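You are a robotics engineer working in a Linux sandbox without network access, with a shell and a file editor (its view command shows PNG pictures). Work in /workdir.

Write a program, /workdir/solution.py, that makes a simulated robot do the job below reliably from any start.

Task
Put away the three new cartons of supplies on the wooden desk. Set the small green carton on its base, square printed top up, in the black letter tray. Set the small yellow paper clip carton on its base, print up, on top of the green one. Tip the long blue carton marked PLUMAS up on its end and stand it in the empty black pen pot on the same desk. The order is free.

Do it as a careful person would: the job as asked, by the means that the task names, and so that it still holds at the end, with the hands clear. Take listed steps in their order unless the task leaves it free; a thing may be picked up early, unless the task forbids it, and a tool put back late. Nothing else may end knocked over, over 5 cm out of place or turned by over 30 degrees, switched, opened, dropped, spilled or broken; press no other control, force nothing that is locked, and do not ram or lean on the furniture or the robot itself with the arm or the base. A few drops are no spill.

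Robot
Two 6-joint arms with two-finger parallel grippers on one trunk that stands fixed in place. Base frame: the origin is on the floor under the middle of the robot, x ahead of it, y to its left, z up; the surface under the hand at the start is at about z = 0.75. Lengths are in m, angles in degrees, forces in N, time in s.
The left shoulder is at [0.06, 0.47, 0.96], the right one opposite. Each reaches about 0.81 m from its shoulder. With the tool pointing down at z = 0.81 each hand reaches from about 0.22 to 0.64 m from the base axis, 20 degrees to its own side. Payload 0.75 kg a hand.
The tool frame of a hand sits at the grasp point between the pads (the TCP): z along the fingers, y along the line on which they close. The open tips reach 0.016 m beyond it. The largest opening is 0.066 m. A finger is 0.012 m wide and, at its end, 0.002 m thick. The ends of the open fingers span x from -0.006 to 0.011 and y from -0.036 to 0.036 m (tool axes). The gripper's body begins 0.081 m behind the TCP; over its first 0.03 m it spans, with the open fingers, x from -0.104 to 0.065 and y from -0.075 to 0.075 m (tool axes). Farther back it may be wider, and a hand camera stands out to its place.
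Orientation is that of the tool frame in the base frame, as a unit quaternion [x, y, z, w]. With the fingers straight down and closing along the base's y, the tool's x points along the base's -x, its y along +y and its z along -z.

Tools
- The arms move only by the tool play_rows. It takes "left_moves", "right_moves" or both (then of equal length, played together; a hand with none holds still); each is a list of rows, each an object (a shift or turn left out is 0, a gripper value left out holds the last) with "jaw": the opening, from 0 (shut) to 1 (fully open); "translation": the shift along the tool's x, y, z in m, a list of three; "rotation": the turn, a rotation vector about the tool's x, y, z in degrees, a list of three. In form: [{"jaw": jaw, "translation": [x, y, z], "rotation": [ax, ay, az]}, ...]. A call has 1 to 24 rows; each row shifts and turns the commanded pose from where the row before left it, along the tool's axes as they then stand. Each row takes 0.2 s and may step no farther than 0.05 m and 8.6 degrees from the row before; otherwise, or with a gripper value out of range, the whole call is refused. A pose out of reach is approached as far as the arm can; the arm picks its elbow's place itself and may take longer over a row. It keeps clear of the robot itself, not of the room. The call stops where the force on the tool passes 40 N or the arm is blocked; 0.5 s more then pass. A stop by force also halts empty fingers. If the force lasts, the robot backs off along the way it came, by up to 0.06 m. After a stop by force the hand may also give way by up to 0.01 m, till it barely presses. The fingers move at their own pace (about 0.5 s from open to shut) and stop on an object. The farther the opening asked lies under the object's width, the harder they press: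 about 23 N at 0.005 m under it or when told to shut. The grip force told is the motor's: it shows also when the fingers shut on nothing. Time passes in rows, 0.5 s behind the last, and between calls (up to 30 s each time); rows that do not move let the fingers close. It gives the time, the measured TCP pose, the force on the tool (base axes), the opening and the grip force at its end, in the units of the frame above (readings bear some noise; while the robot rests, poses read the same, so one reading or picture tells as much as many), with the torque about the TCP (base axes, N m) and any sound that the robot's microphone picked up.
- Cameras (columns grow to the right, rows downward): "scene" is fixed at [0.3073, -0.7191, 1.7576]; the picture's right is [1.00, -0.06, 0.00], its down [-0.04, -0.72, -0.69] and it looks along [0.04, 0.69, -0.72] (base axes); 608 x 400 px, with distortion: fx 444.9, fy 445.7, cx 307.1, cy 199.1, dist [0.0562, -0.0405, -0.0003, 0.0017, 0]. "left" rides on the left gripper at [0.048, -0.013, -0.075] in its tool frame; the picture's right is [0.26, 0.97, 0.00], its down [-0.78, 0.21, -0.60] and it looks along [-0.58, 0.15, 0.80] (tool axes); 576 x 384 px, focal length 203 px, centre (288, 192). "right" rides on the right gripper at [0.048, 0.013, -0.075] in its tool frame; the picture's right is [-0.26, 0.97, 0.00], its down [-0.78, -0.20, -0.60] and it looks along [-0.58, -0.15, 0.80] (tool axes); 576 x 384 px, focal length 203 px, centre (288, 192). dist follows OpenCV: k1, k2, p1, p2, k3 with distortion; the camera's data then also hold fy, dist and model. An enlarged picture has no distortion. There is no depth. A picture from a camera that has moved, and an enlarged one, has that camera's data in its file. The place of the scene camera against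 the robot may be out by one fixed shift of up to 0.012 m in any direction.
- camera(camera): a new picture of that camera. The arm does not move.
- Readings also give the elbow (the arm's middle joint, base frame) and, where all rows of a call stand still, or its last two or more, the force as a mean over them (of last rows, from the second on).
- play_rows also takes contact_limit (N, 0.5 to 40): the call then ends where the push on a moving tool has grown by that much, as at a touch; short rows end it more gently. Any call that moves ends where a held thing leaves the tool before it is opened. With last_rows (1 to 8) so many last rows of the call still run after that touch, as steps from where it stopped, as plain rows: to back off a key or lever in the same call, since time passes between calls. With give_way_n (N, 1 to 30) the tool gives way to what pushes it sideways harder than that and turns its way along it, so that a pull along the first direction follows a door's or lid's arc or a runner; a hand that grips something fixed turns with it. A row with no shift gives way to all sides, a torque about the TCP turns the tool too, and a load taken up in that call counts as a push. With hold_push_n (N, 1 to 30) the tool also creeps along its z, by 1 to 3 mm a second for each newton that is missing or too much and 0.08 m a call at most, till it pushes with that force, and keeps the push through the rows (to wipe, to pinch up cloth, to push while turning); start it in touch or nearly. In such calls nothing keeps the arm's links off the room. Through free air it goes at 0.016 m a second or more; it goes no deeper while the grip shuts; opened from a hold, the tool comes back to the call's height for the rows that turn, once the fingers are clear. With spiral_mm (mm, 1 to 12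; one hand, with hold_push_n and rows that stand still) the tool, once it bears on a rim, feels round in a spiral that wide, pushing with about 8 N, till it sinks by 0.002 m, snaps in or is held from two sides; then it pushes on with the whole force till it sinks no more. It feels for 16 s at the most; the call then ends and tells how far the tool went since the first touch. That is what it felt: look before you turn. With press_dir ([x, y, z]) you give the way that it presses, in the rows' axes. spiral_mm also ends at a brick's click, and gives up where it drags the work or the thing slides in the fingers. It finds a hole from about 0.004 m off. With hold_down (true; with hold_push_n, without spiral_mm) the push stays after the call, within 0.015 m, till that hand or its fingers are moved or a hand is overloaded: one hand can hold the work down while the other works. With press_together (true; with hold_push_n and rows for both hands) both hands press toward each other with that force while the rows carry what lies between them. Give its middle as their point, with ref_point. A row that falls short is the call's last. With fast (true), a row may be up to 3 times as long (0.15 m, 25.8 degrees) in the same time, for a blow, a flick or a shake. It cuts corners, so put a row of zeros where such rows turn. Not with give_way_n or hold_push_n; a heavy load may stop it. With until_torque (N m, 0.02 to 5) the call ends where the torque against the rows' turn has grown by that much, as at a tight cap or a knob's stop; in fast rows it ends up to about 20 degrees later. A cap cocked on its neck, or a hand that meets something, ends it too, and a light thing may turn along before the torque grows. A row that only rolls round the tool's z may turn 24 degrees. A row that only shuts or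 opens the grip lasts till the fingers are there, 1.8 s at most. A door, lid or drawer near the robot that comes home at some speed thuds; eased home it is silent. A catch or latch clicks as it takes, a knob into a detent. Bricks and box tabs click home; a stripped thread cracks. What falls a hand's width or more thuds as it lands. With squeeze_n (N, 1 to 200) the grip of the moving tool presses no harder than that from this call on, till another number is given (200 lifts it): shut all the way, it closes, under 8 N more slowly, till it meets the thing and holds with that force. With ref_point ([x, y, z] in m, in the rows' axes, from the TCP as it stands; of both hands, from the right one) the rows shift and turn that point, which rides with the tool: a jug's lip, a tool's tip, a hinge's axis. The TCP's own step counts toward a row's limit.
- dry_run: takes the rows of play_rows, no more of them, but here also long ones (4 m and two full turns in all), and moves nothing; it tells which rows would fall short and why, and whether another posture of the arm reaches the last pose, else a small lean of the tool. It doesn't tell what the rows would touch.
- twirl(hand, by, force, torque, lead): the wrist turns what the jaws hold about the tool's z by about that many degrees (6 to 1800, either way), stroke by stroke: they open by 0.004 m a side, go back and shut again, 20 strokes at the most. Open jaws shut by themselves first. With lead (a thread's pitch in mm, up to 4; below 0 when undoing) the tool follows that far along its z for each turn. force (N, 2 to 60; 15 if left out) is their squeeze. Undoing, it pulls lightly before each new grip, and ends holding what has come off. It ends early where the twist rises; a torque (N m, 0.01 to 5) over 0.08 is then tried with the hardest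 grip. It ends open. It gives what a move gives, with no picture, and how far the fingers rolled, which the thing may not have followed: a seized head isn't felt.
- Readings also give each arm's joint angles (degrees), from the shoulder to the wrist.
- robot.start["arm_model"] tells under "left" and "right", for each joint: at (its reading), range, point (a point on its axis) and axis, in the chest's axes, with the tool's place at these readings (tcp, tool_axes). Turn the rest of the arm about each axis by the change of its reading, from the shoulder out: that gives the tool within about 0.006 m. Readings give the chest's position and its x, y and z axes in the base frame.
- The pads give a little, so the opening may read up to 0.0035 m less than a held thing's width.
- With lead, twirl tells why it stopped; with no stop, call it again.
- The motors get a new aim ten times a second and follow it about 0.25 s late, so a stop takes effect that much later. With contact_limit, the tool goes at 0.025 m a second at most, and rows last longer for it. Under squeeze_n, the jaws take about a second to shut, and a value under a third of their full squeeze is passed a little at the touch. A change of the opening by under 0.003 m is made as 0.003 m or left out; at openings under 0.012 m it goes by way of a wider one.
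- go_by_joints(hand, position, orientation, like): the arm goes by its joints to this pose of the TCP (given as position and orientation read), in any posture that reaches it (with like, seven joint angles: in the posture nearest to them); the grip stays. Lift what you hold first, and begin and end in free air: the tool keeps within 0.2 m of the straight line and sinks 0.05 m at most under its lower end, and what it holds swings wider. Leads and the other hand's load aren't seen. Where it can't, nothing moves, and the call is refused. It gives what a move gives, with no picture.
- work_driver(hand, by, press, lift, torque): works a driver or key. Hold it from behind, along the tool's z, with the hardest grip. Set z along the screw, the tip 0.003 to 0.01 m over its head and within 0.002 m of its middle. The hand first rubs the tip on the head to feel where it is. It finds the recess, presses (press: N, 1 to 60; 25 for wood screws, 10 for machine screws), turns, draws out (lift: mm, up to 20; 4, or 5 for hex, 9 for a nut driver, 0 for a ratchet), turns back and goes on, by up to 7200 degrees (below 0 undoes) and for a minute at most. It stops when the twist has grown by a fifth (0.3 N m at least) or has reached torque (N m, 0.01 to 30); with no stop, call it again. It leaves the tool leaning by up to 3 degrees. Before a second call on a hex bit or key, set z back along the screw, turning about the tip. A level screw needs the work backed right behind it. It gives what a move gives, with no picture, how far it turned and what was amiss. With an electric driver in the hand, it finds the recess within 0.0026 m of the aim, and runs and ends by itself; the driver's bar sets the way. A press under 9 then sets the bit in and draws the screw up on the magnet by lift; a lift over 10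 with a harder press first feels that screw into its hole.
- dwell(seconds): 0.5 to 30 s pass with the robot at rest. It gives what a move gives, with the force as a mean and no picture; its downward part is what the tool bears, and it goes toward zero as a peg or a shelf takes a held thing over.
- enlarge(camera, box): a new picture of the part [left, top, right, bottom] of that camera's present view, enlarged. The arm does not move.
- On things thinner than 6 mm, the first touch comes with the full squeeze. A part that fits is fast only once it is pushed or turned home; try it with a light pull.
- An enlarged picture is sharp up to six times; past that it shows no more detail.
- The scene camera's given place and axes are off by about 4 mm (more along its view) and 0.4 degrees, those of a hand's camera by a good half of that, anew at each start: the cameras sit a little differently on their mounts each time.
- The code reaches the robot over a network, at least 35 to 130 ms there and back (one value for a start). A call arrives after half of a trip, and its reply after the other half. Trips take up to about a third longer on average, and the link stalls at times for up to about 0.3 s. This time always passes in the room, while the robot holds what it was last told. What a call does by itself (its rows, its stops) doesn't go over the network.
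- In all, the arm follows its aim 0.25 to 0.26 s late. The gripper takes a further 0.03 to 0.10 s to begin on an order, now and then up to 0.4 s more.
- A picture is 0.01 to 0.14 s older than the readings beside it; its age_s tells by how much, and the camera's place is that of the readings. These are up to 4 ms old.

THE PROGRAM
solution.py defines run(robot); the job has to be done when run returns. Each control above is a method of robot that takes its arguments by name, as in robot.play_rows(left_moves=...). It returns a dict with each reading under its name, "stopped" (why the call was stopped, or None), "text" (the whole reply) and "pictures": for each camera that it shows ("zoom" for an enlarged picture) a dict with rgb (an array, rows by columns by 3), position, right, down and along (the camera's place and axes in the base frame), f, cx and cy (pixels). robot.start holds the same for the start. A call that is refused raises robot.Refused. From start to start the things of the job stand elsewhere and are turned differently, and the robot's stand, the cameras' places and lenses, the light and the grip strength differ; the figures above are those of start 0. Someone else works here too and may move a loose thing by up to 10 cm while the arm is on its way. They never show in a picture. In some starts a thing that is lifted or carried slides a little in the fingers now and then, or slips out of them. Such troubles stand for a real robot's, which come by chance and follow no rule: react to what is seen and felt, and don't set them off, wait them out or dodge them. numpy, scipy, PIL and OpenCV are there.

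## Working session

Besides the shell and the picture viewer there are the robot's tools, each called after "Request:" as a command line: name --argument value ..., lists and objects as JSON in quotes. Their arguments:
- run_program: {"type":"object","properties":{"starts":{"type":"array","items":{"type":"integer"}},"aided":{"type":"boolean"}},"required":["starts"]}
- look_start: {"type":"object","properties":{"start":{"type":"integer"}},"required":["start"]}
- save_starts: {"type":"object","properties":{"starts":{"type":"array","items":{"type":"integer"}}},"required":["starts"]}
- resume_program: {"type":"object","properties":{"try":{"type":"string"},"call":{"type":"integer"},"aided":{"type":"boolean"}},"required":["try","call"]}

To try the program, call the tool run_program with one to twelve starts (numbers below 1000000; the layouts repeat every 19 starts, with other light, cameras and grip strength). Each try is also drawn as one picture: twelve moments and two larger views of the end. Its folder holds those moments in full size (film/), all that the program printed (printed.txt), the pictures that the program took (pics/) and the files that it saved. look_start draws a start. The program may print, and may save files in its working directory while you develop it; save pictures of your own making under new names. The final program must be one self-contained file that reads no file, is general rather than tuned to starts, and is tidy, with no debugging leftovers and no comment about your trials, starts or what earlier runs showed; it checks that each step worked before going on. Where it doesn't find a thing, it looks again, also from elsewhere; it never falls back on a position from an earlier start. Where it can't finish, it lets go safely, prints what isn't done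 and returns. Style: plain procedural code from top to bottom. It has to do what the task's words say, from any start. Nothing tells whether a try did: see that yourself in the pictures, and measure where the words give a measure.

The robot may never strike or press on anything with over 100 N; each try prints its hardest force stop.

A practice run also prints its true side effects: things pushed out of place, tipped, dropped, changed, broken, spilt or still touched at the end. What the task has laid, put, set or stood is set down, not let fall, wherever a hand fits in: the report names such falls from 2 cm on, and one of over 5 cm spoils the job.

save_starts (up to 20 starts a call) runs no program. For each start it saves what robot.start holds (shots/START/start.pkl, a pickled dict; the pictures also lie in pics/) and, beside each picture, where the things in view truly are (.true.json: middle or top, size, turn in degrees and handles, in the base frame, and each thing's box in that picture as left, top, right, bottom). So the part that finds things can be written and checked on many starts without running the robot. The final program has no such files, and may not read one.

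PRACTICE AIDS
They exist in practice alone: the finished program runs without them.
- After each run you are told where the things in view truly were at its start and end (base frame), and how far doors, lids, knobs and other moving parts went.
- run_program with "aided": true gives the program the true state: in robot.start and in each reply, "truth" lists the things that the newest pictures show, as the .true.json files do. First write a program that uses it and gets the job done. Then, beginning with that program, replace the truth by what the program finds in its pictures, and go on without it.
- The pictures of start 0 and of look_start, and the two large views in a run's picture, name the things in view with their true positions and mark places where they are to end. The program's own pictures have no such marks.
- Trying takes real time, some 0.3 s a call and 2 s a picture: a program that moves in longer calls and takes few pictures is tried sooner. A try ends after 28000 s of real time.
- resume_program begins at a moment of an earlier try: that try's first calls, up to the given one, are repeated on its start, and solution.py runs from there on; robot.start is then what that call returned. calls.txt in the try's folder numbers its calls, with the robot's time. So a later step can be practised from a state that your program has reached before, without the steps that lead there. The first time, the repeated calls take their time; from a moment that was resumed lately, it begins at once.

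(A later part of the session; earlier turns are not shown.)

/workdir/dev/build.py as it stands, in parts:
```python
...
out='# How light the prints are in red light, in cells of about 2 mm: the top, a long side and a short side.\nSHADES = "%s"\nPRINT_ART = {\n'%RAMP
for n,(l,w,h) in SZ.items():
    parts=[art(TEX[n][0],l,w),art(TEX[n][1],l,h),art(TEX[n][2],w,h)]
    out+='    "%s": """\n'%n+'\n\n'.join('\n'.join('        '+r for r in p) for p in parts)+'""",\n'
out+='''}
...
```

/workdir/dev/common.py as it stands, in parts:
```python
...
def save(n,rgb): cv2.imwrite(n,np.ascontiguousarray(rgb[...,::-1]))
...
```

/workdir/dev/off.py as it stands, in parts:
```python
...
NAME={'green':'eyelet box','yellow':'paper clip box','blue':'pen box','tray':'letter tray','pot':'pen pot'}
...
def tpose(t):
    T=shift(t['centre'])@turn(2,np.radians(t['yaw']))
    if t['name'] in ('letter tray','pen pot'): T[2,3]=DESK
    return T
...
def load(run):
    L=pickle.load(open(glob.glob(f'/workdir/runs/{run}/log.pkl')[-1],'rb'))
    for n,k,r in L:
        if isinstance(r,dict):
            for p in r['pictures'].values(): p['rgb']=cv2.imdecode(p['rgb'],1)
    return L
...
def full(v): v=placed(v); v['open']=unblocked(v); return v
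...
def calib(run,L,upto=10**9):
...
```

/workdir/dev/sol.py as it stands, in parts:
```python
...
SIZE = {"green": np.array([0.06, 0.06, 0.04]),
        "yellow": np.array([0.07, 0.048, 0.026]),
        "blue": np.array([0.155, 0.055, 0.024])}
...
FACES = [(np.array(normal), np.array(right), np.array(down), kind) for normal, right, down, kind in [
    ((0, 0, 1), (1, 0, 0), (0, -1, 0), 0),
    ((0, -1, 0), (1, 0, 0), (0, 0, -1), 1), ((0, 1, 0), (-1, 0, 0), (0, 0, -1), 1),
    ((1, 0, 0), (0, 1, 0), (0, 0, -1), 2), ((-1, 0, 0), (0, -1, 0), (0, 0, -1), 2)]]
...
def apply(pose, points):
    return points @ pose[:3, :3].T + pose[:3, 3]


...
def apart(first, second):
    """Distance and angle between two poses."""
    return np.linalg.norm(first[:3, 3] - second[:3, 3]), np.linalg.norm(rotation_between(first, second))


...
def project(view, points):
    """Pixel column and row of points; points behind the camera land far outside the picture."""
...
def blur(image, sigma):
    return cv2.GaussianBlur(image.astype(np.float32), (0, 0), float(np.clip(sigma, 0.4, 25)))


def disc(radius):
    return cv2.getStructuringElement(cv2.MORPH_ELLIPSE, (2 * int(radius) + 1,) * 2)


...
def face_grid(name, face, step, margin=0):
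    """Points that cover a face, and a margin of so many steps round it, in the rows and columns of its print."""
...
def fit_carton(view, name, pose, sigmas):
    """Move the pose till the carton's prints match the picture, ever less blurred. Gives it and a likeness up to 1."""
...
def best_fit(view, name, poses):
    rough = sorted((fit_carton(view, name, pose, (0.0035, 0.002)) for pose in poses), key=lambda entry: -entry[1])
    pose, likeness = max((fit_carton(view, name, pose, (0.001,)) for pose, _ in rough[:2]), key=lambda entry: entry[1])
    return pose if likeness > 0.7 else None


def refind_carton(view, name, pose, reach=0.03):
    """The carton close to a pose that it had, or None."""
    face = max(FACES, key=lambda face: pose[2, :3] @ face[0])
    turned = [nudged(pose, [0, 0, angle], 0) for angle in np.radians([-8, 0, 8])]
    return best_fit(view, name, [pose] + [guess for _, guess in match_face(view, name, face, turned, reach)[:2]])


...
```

View /workdir/start0/pics/000_scene.png

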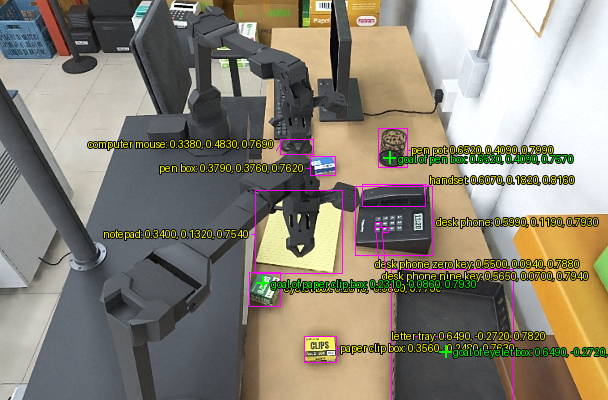

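```bash
cd /workdir/dev && python3 build.py && cat > a9.py <<'E'
from off import *
F=pickle.load(open('../runs/009_start2/faces.pkl','rb')); rows=[]; out={}
for name,kind,P,v in F:
    if kind==3: continue
    P2=best_fit(v,name,[P]); print(name,kind,None if P2 is None else (np.array(apart(P,P2))*[1000,57.3]).round(1), fit_carton(v,name,P2,(0.001,))[1])
    P=P2
    f=max((f for f in FACES if f[3]==kind),key=lambda f:(v['eye'][:3,3]-P[:3,3])@P[:3,:3]@f[0])
    im=cv2.remap(v['rgb'],project(v,apply(P,face_grid(name,f,.00025,20))).astype(np.float32),None,cv2.INTER_CUBIC)
    out[name,kind]=im.copy()
    cv2.rectangle(im,(19,19),(im.shape[1]-20,im.shape[0]-20),(255,0,0),1); rows.append(im)
pickle.dump(out,open('rect.pkl','wb'))
T=pickle.load(open('prints.pkl','rb')); print({n:[t.shape for t in T[n]] for n in T})
def row(l):
    h=max(i.shape[0] for i in l); r=np.hstack([np.pad(i,((0,h-i.shape[0]),(0,0),(0,0))) for i in l]); return np.pad(r,((0,0),(0,1400-r.shape[1]),(0,0)))
C.save('../m.png',np.vstack([row(rows[:2]+rows[7:]),row(rows[2:5]),row(rows[5:7])]))
E
python3 a9.py
```

```text
green 0 [1.6 1. ] 0.9833481907844543
green 1 [4.9 2.6] 0.9627787793438487
yellow 0 [1.3 1.3] 0.975567102432251
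yellow 1 [3.1 0.4] 0.9556622488699672
yellow 2 [3.4 0.5] 0.9607396614690654
blue 0 [1.4 1.4] 0.9794942736625671
blue 1 [4.3 0.5] 0.9674673769556091
blue 2 [2.9 0.1] 0.9657734869139254
{'green': [(240, 240), (160, 240), (160, 240)], 'yellow': [(192, 280), (104, 280), (104, 192)], 'blue': [(220, 620), (96, 620), (96, 220)]}
```

View /workdir/m.png

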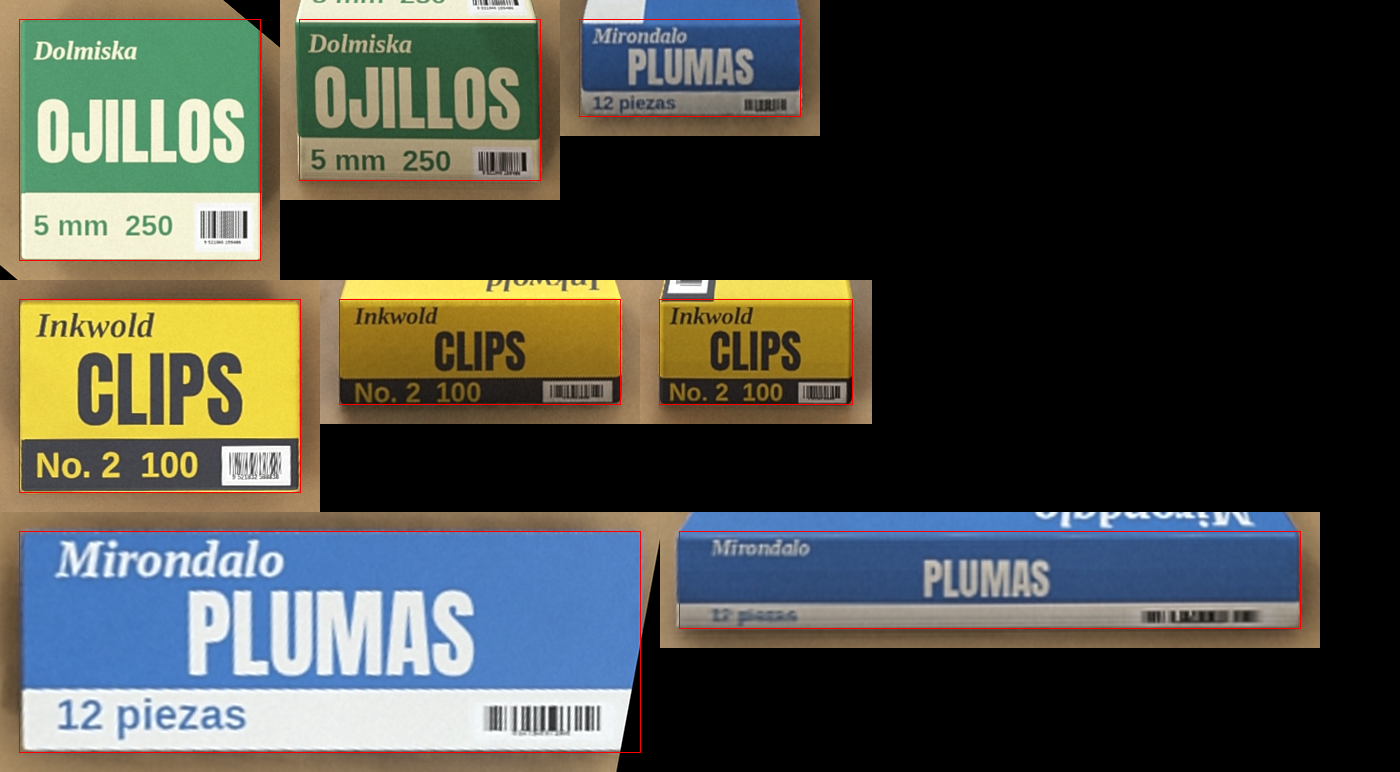

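```bash
cd /workdir/dev && cp prints.pkl prints_old.pkl && cat > a10.py <<'E'
from off import *
R=pickle.load(open('rect.pkl','rb')); old=pickle.load(open('prints_old.pkl','rb')); new={}
fix={('green',1):[(1,-1),(-1.5,-1),(2,.5),(-2.5,.5)],('blue',0):[(0,1),(0,0),(0,-1.5),(0,-1)],('blue',1):[(-1.5,0),(1,0),(1,0),(-1.5,0)]}
ims=[]
for n in SIZE:
    new[n]=[]
    for k in range(3):
        key=(n,min(k,1) if n=='green' else k); im=R[key]; h,w=np.array(im.shape[:2])-40
        bad=cv2.dilate(np.uint8(im.max(2)<8),disc(3))
        if key==('blue',0): im=im.copy(); im[:,606:]=im[:,605:606]
        if key==('green',0): im=im.copy(); im[:60,235:]=im[:60,234:235]
        dst=np.float32([(0,0),(w,0),(w,h),(0,h)])-.5; src=dst+20+np.float32(fix.get(key,[(0,0)]*4))
        t=cv2.warpPerspective(im[...,0].astype(np.float32),cv2.getPerspectiveTransform(src,dst),(w,h),flags=cv2.INTER_CUBIC)
        t=np.pad(t[4:-3,4:-4],((4,3),(4,4)),mode='edge')
        sm=blur(t,1.2); thr=(np.percentile(sm,3)+np.percentile(sm,97))/2; lo,hi=np.median(sm[sm<thr]),np.percentile(sm[sm>thr],65)
        if n=='yellow': lo=np.percentile(sm[sm<thr],35); hi=np.median(sm[sm>thr])
        t=np.clip((t-lo)/(hi-lo),-.3,1.1); t=np.where(abs(blur(t,2))<.09,0,np.where(abs(blur(t,2)-1)<.09,1,t)).astype(np.float32)
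        new[n].append(t); o=old[n][k]; print(key,cv2.phaseCorrelate(blur(o,3).astype(np.float64),blur(t,3).astype(np.float64)))
pickle.dump(new,open('prints.pkl','wb'))
E
python3 a10.py; python3 build.py; sed -n 35,110p sol.py | head -60; cp rect.pkl rect0.pkl; python3 a9.py; cp rect0.pkl rect.pkl
```

```text
('green', 0) ((6.041084953315206, -128.3834502856745), 0.001470198096522787)
('green', 1) ((-0.7715287638908563, 0.19675130135149743), 0.5721878834196217)
('green', 1) ((-1.1773173965159884, -0.0038860519257610804), 0.28858075374275177)
('yellow', 0) ((-0.10793958396013181, -0.10022190952415144), 0.7886308716562402)
('yellow', 1) ((0.1459818520245335, -0.016458688874458005), 0.7210027783673056)
('yellow', 2) ((0.14285169317599866, -0.0015122336852115836), 0.606095967955741)
('blue', 0) ((0.548434657409473, 0.5506583070778817), 0.7826058411074293)
('blue', 1) ((0.35452606439639567, 0.004589918771621626), 0.5537980082672241)
('blue', 2) ((0.22197720429858236, 0.256889236951757), 0.635757445356092)
# How light the prints are in red light, in cells of about 2 mm: the top, a long side and a short side.
SHADES = ".,:-=+*%#@"
PRINT_ART = {
    "green": """
        ..............................
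        ..............................
        ..:,..:..,.,,.................
        ..++--++==-==--...............
        .,+=+=++++=*++=...............
        ..............................
        ..............................
        ..............................
        ..............................
        ...,,............,...,,..,,...
        ..-@@+..-@+@=@=.*@..*@@-=@@+..
        ..%#%@..-@+@=@=.*@.,@*#*%#%#..
        ..%%+@,.-@+@=@=.*@.,@=#%%@-:..
        ..%%+@,.-@+@=@=.*@.,@=#%:#@:..
        ..%%+@+#-@+@=@=.*@.,@=#%,-@#..
        ..%%+@+@-@+@=@=.*@.,@=#%%%+@..
        ..*@##=@%@=@=@%**@*=@#@**###..
        ..,%%-,*#=:%-%%%=%%=-#%,:%#-..
        ..............................
        ..............................
        ..............................
        ======================--------
        @@@@@@@@@@@@@@@@@@@@@@@@@@@@@@
        @@@@@@@@@@@@@@@@@@@@@@@@##@@@@
        @@*#@@@@@@@@@%*%%%*@@@*+==+*+@
        @#=%@==++=+@@#+++++@@@*+==+*+@
        @@+*@***+++@@=**=*+@@@*+===*+@
        @@@@@@@@@@@@@@@@@@@@@@#%***%#@
        @@@@@@@@@@@@@@@@@@@@@@@@@@@@@@
        @@@@@@@@@@@@@@@@@@@@@@@@@@@@@@

        ::::::::::-----------------==-
        .,...,........................
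        .+=::+:::=:+:-................
        .+=*+++**=+#++................
        .:,,,,,,::::::................
        ..............................
        ..+@#:..%%*%+#.,#-.:##=.*#+...
        ..@*@*..%#%%*@.,@=.*@%@=@%@:..
        ..@=#*..*#*#+@.,@=.*#=@=@+=,..
        ..@+%%..*#*#+@.,@=.*#=@,%@=...
        ..@+%%%**#*#+@..@=.*@=@:,%@:..
        ..#+*#%%+@+#=@..@+.*@-@+@=@=..
        ..*#@*+@##+#=@*=@%++@%@-@%@-..
        ..,++,,+*:-+-**=***,*%=.+#*...
        :::::,,,,,,,,,,,..............
        @@@@@@@@@@@@@@@@@@@@@@@@@@####
        #%*@@#@@@@@@@+*+#*%@@@%%%*%%@@
        #%=*%======@@*+=+==@@@+-=:=-##
        @%+%%**++++##-*++=+##@=-=-+-#@
        %%%%%%%%%%%%%%%%%%%%%%%%*%*%#@

        ::::::::::-----------------==-
        .,...,........................
        .+=::+:::=:+:-................
        .+=*+++**=+#++................
green 0 [1.9 2.4] 0.9869263768196107
green 1 [5.3 2.5] 0.9746753224370917
yellow 0 [1.7 2.2] 0.9812968373298645
yellow 1 [3.  0.1] 0.9640058033410122
yellow 2 [3.1 0.5] 0.9654570045229135
blue 0 [1.4 1.5] 0.9871553778648375
blue 1 [4.5 0.6] 0.9770331604837708
blue 2 [2.8 0.1] 0.9672589552309896
{'green': [(240, 240), (160, 240), (160, 240)], 'yellow': [(192, 280), (104, 280), (104, 192)], 'blue': [(220, 620), (96, 620), (96, 220)]}
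```

```bash
cd /workdir/dev && sed -i "s/t=np.pad(t\[4:-3,4:-4\],((4,3),(4,4)),mode='edge')/a=8 if key==('green',1) else 4; t=np.pad(t[a:-3,4:-4],((a,3),(4,4)),mode='edge')/" a10.py && python3 a10.py >/dev/null && python3 build.py && cat > t10.py <<'E'
from off import *
import sys
# in-hand fits against truth, with the present code
for run in sys.argv[1:]:
    L=load(run); VV=calib(run,L); V={i:v for i,n,v in VV}; print(run); G={}
    for l in open(glob.glob(f'/workdir/runs/{run}/trace.txt')[-1]):
        m=re.match(r'\[(\d+) (\d+)s\] sight_carton (\w+) (\w+) ',l)
        if m and int(m[1]) in V and V[int(m[1])]['camera']!='scene':
            v=full(V[int(m[1])]); n=m[4]; t=v['truth'][NAME[n]]
            if t['tilt']<2:
                P=refind_carton(v,n,tpose(t))
                if P is not None: G[n]=np.linalg.inv(v['eye'])@P
        m=re.match(r'\[(\d+) (\d+)s\] sight_load slid (\S+) lk (\S+) w (\S+) F (\S+) pad (\[.*?\]) tilt (\S+) err (\[.*?\])',l)
        if m:
            w=float(m[5]); n='green' if w>57 else 'blue' if w>51 else 'yellow'; v=full(V[int(m[1])]); t=v['truth'][NAME[n]]; t0=time.time()
            P=best_fit(v,n,[v['eye']@G[n]])
            if P is None: print(m[1],n,'none'); continue
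            G[n]=np.linalg.inv(v['eye'])@P
            print(m[1],n[0],f"lk {fit_carton(v,n,P,(.001,))[1]:.2f} tilt {np.degrees(np.arccos(P[2,2])):.1f} true {t['tilt']}",np.round((P[:3,3]-t['centre'])*1000),f'{time.time()-t0:.2f}')
E
python3 t10.py 008_start1 008_start4 009_start2
```

```text
008_start1
44 g lk 0.98 tilt 1.1 true 0 [-1. -1. -0.] 0.03
46 g lk 0.98 tilt 1.3 true 0 [-0. -3.  0.] 0.03
53 g lk 0.98 tilt 2.6 true 2 [-3. -4.  0.] 0.03
55 g lk 0.98 tilt 1.0 true 1 [-4. -4.  0.] 0.03
57 g lk 0.98 tilt 0.9 true 2 [-2. -4. -0.] 0.03
76 g lk 0.99 tilt 2.2 true 0 [-1. -4.  0.] 0.03
78 g lk 0.99 tilt 1.7 true 0 [-1. -4. -0.] 0.03
81 g lk 0.99 tilt 1.4 true 2 [-1. -4.  1.] 0.02
84 g lk 0.98 tilt 0.3 true 2 [ 0. -4.  1.] 0.03
101 y lk 0.98 tilt 0.6 true 0 [-2. -3. -0.] 0.02
103 y lk 0.98 tilt 0.4 true 0 [-2. -3.  0.] 0.02
108 y lk 0.97 tilt 1.1 true 1 [-1. -4.  2.] 0.03
110 y lk 0.97 tilt 1.1 true 2 [-0. -4.  2.] 0.03
112 y lk 0.97 tilt 1.6 true 2 [-1. -4.  2.] 0.03
138 green none
140 green none
148 green none
150 b lk 0.98 tilt 3.3 true 3 [-1. -3.  0.] 0.05
152 b lk 0.98 tilt 3.0 true 4 [ 0. -3.  0.] 0.05
172 b lk 0.98 tilt 2.7 true 0 [-1. -3.  1.] 0.04
174 b lk 0.98 tilt 2.2 true 1 [-1. -4.  1.] 0.03
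179 b lk 0.97 tilt 87.8 true 89 [-1. -6. -0.] 0.04
181 b lk 0.97 tilt 91.5 true 93 [-0. -4. -0.] 0.04
183 b lk 0.97 tilt 91.5 true 93 [-1. -4.  0.] 0.04
185 b lk 0.97 tilt 91.4 true 93 [-1. -5.  0.] 0.05
187 b lk 0.97 tilt 89.1 true 90 [-1. -4.  1.] 0.05
008_start4
42 g lk 0.99 tilt 1.6 true 0 [-4. 19.  1.] 0.02
44 g lk 0.99 tilt 1.8 true 0 [-3. 19. -0.] 0.02
47 g lk 0.97 tilt 4.2 true 4 [-7. 23. -0.] 0.03
49 g lk 0.98 tilt 6.9 true 6 [-6. 24. -0.] 0.03
52 g lk 0.98 tilt 5.1 true 5 [-7. 23.  1.] 0.03
69 y lk 0.98 tilt 2.1 true 0 [-4. 14.  1.] 0.02
71 y lk 0.98 tilt 2.5 true 1 [-5. 15. -1.] 0.02
75 y lk 0.95 tilt 1.3 true 2 [-7. 24.  1.] 0.03
77 y lk 0.95 tilt 2.9 true 2 [-6. 23.  1.] 0.02
103 b lk 0.98 tilt 0.6 true 0 [14. 11. -0.] 0.03
105 b lk 0.98 tilt 0.6 true 0 [15. 11. -1.] 0.03
110 b lk 0.97 tilt 90.7 true 90 [16. 16.  4.] 0.04
115 b lk 0.97 tilt 21.4 true 20 [10.  9. -2.] 0.03
117 b lk 0.98 tilt 1.5 true 1 [ 8.  9. -2.] 0.03
119 b lk 0.98 tilt 1.7 true 1 [ 9.  8. -2.] 0.03
121 b lk 0.98 tilt 1.7 true 1 [ 9.  9. -1.] 0.03
142 b lk 0.98 tilt 0.8 true 0 [ 9.  8. -2.] 0.03
144 b lk 0.98 tilt 1.3 true 1 [ 9.  9. -3.] 0.03
149 b lk 0.97 tilt 90.2 true 90 [16. 16.  3.] 0.03
151 b lk 0.97 tilt 95.8 true 95 [15. 14.  4.] 0.03
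153 b lk 0.97 tilt 93.4 true 93 [16. 14.  4.] 0.04
155 b lk 0.97 tilt 98.4 true 98 [16. 13.  4.] 0.03
009_start2
45 g lk 0.96 tilt 0.5 true 0 [ 2. -4.  2.] 0.02
47 g lk 0.96 tilt 0.4 true 0 [ 2. -5.  2.] 0.02
57 g lk 0.95 tilt 0.4 true 0 [-0. -9.  1.] 0.02
60 g lk 0.96 tilt 0.4 true 0 [-0. -8.  1.] 0.03
91 y lk 0.96 tilt 0.1 true 0 [-1. -3.  1.] 0.02
93 y lk 0.96 tilt 0.3 true 0 [-1. -5.  1.] 0.02
104 y lk 0.94 tilt 1.0 true 1 [-1. -8.  2.] 0.02
106 y lk 0.95 tilt 1.0 true 1 [-1. -7.  2.] 0.02
137 b lk 0.97 tilt 1.8 true 0 [ 2. -6. -0.] 0.04
139 b lk 0.97 tilt 1.7 true 0 [ 2. -6. -1.] 0.04
152 b lk 0.96 tilt 89.2 true 89 [ 5. -8.  1.] 0.05
154 b lk 0.96 tilt 89.4 true 89 [ 5. -8.  2.] 0.05
156 b lk 0.96 tilt 89.8 true 90 [ 5. -7.  3.] 0.05
```

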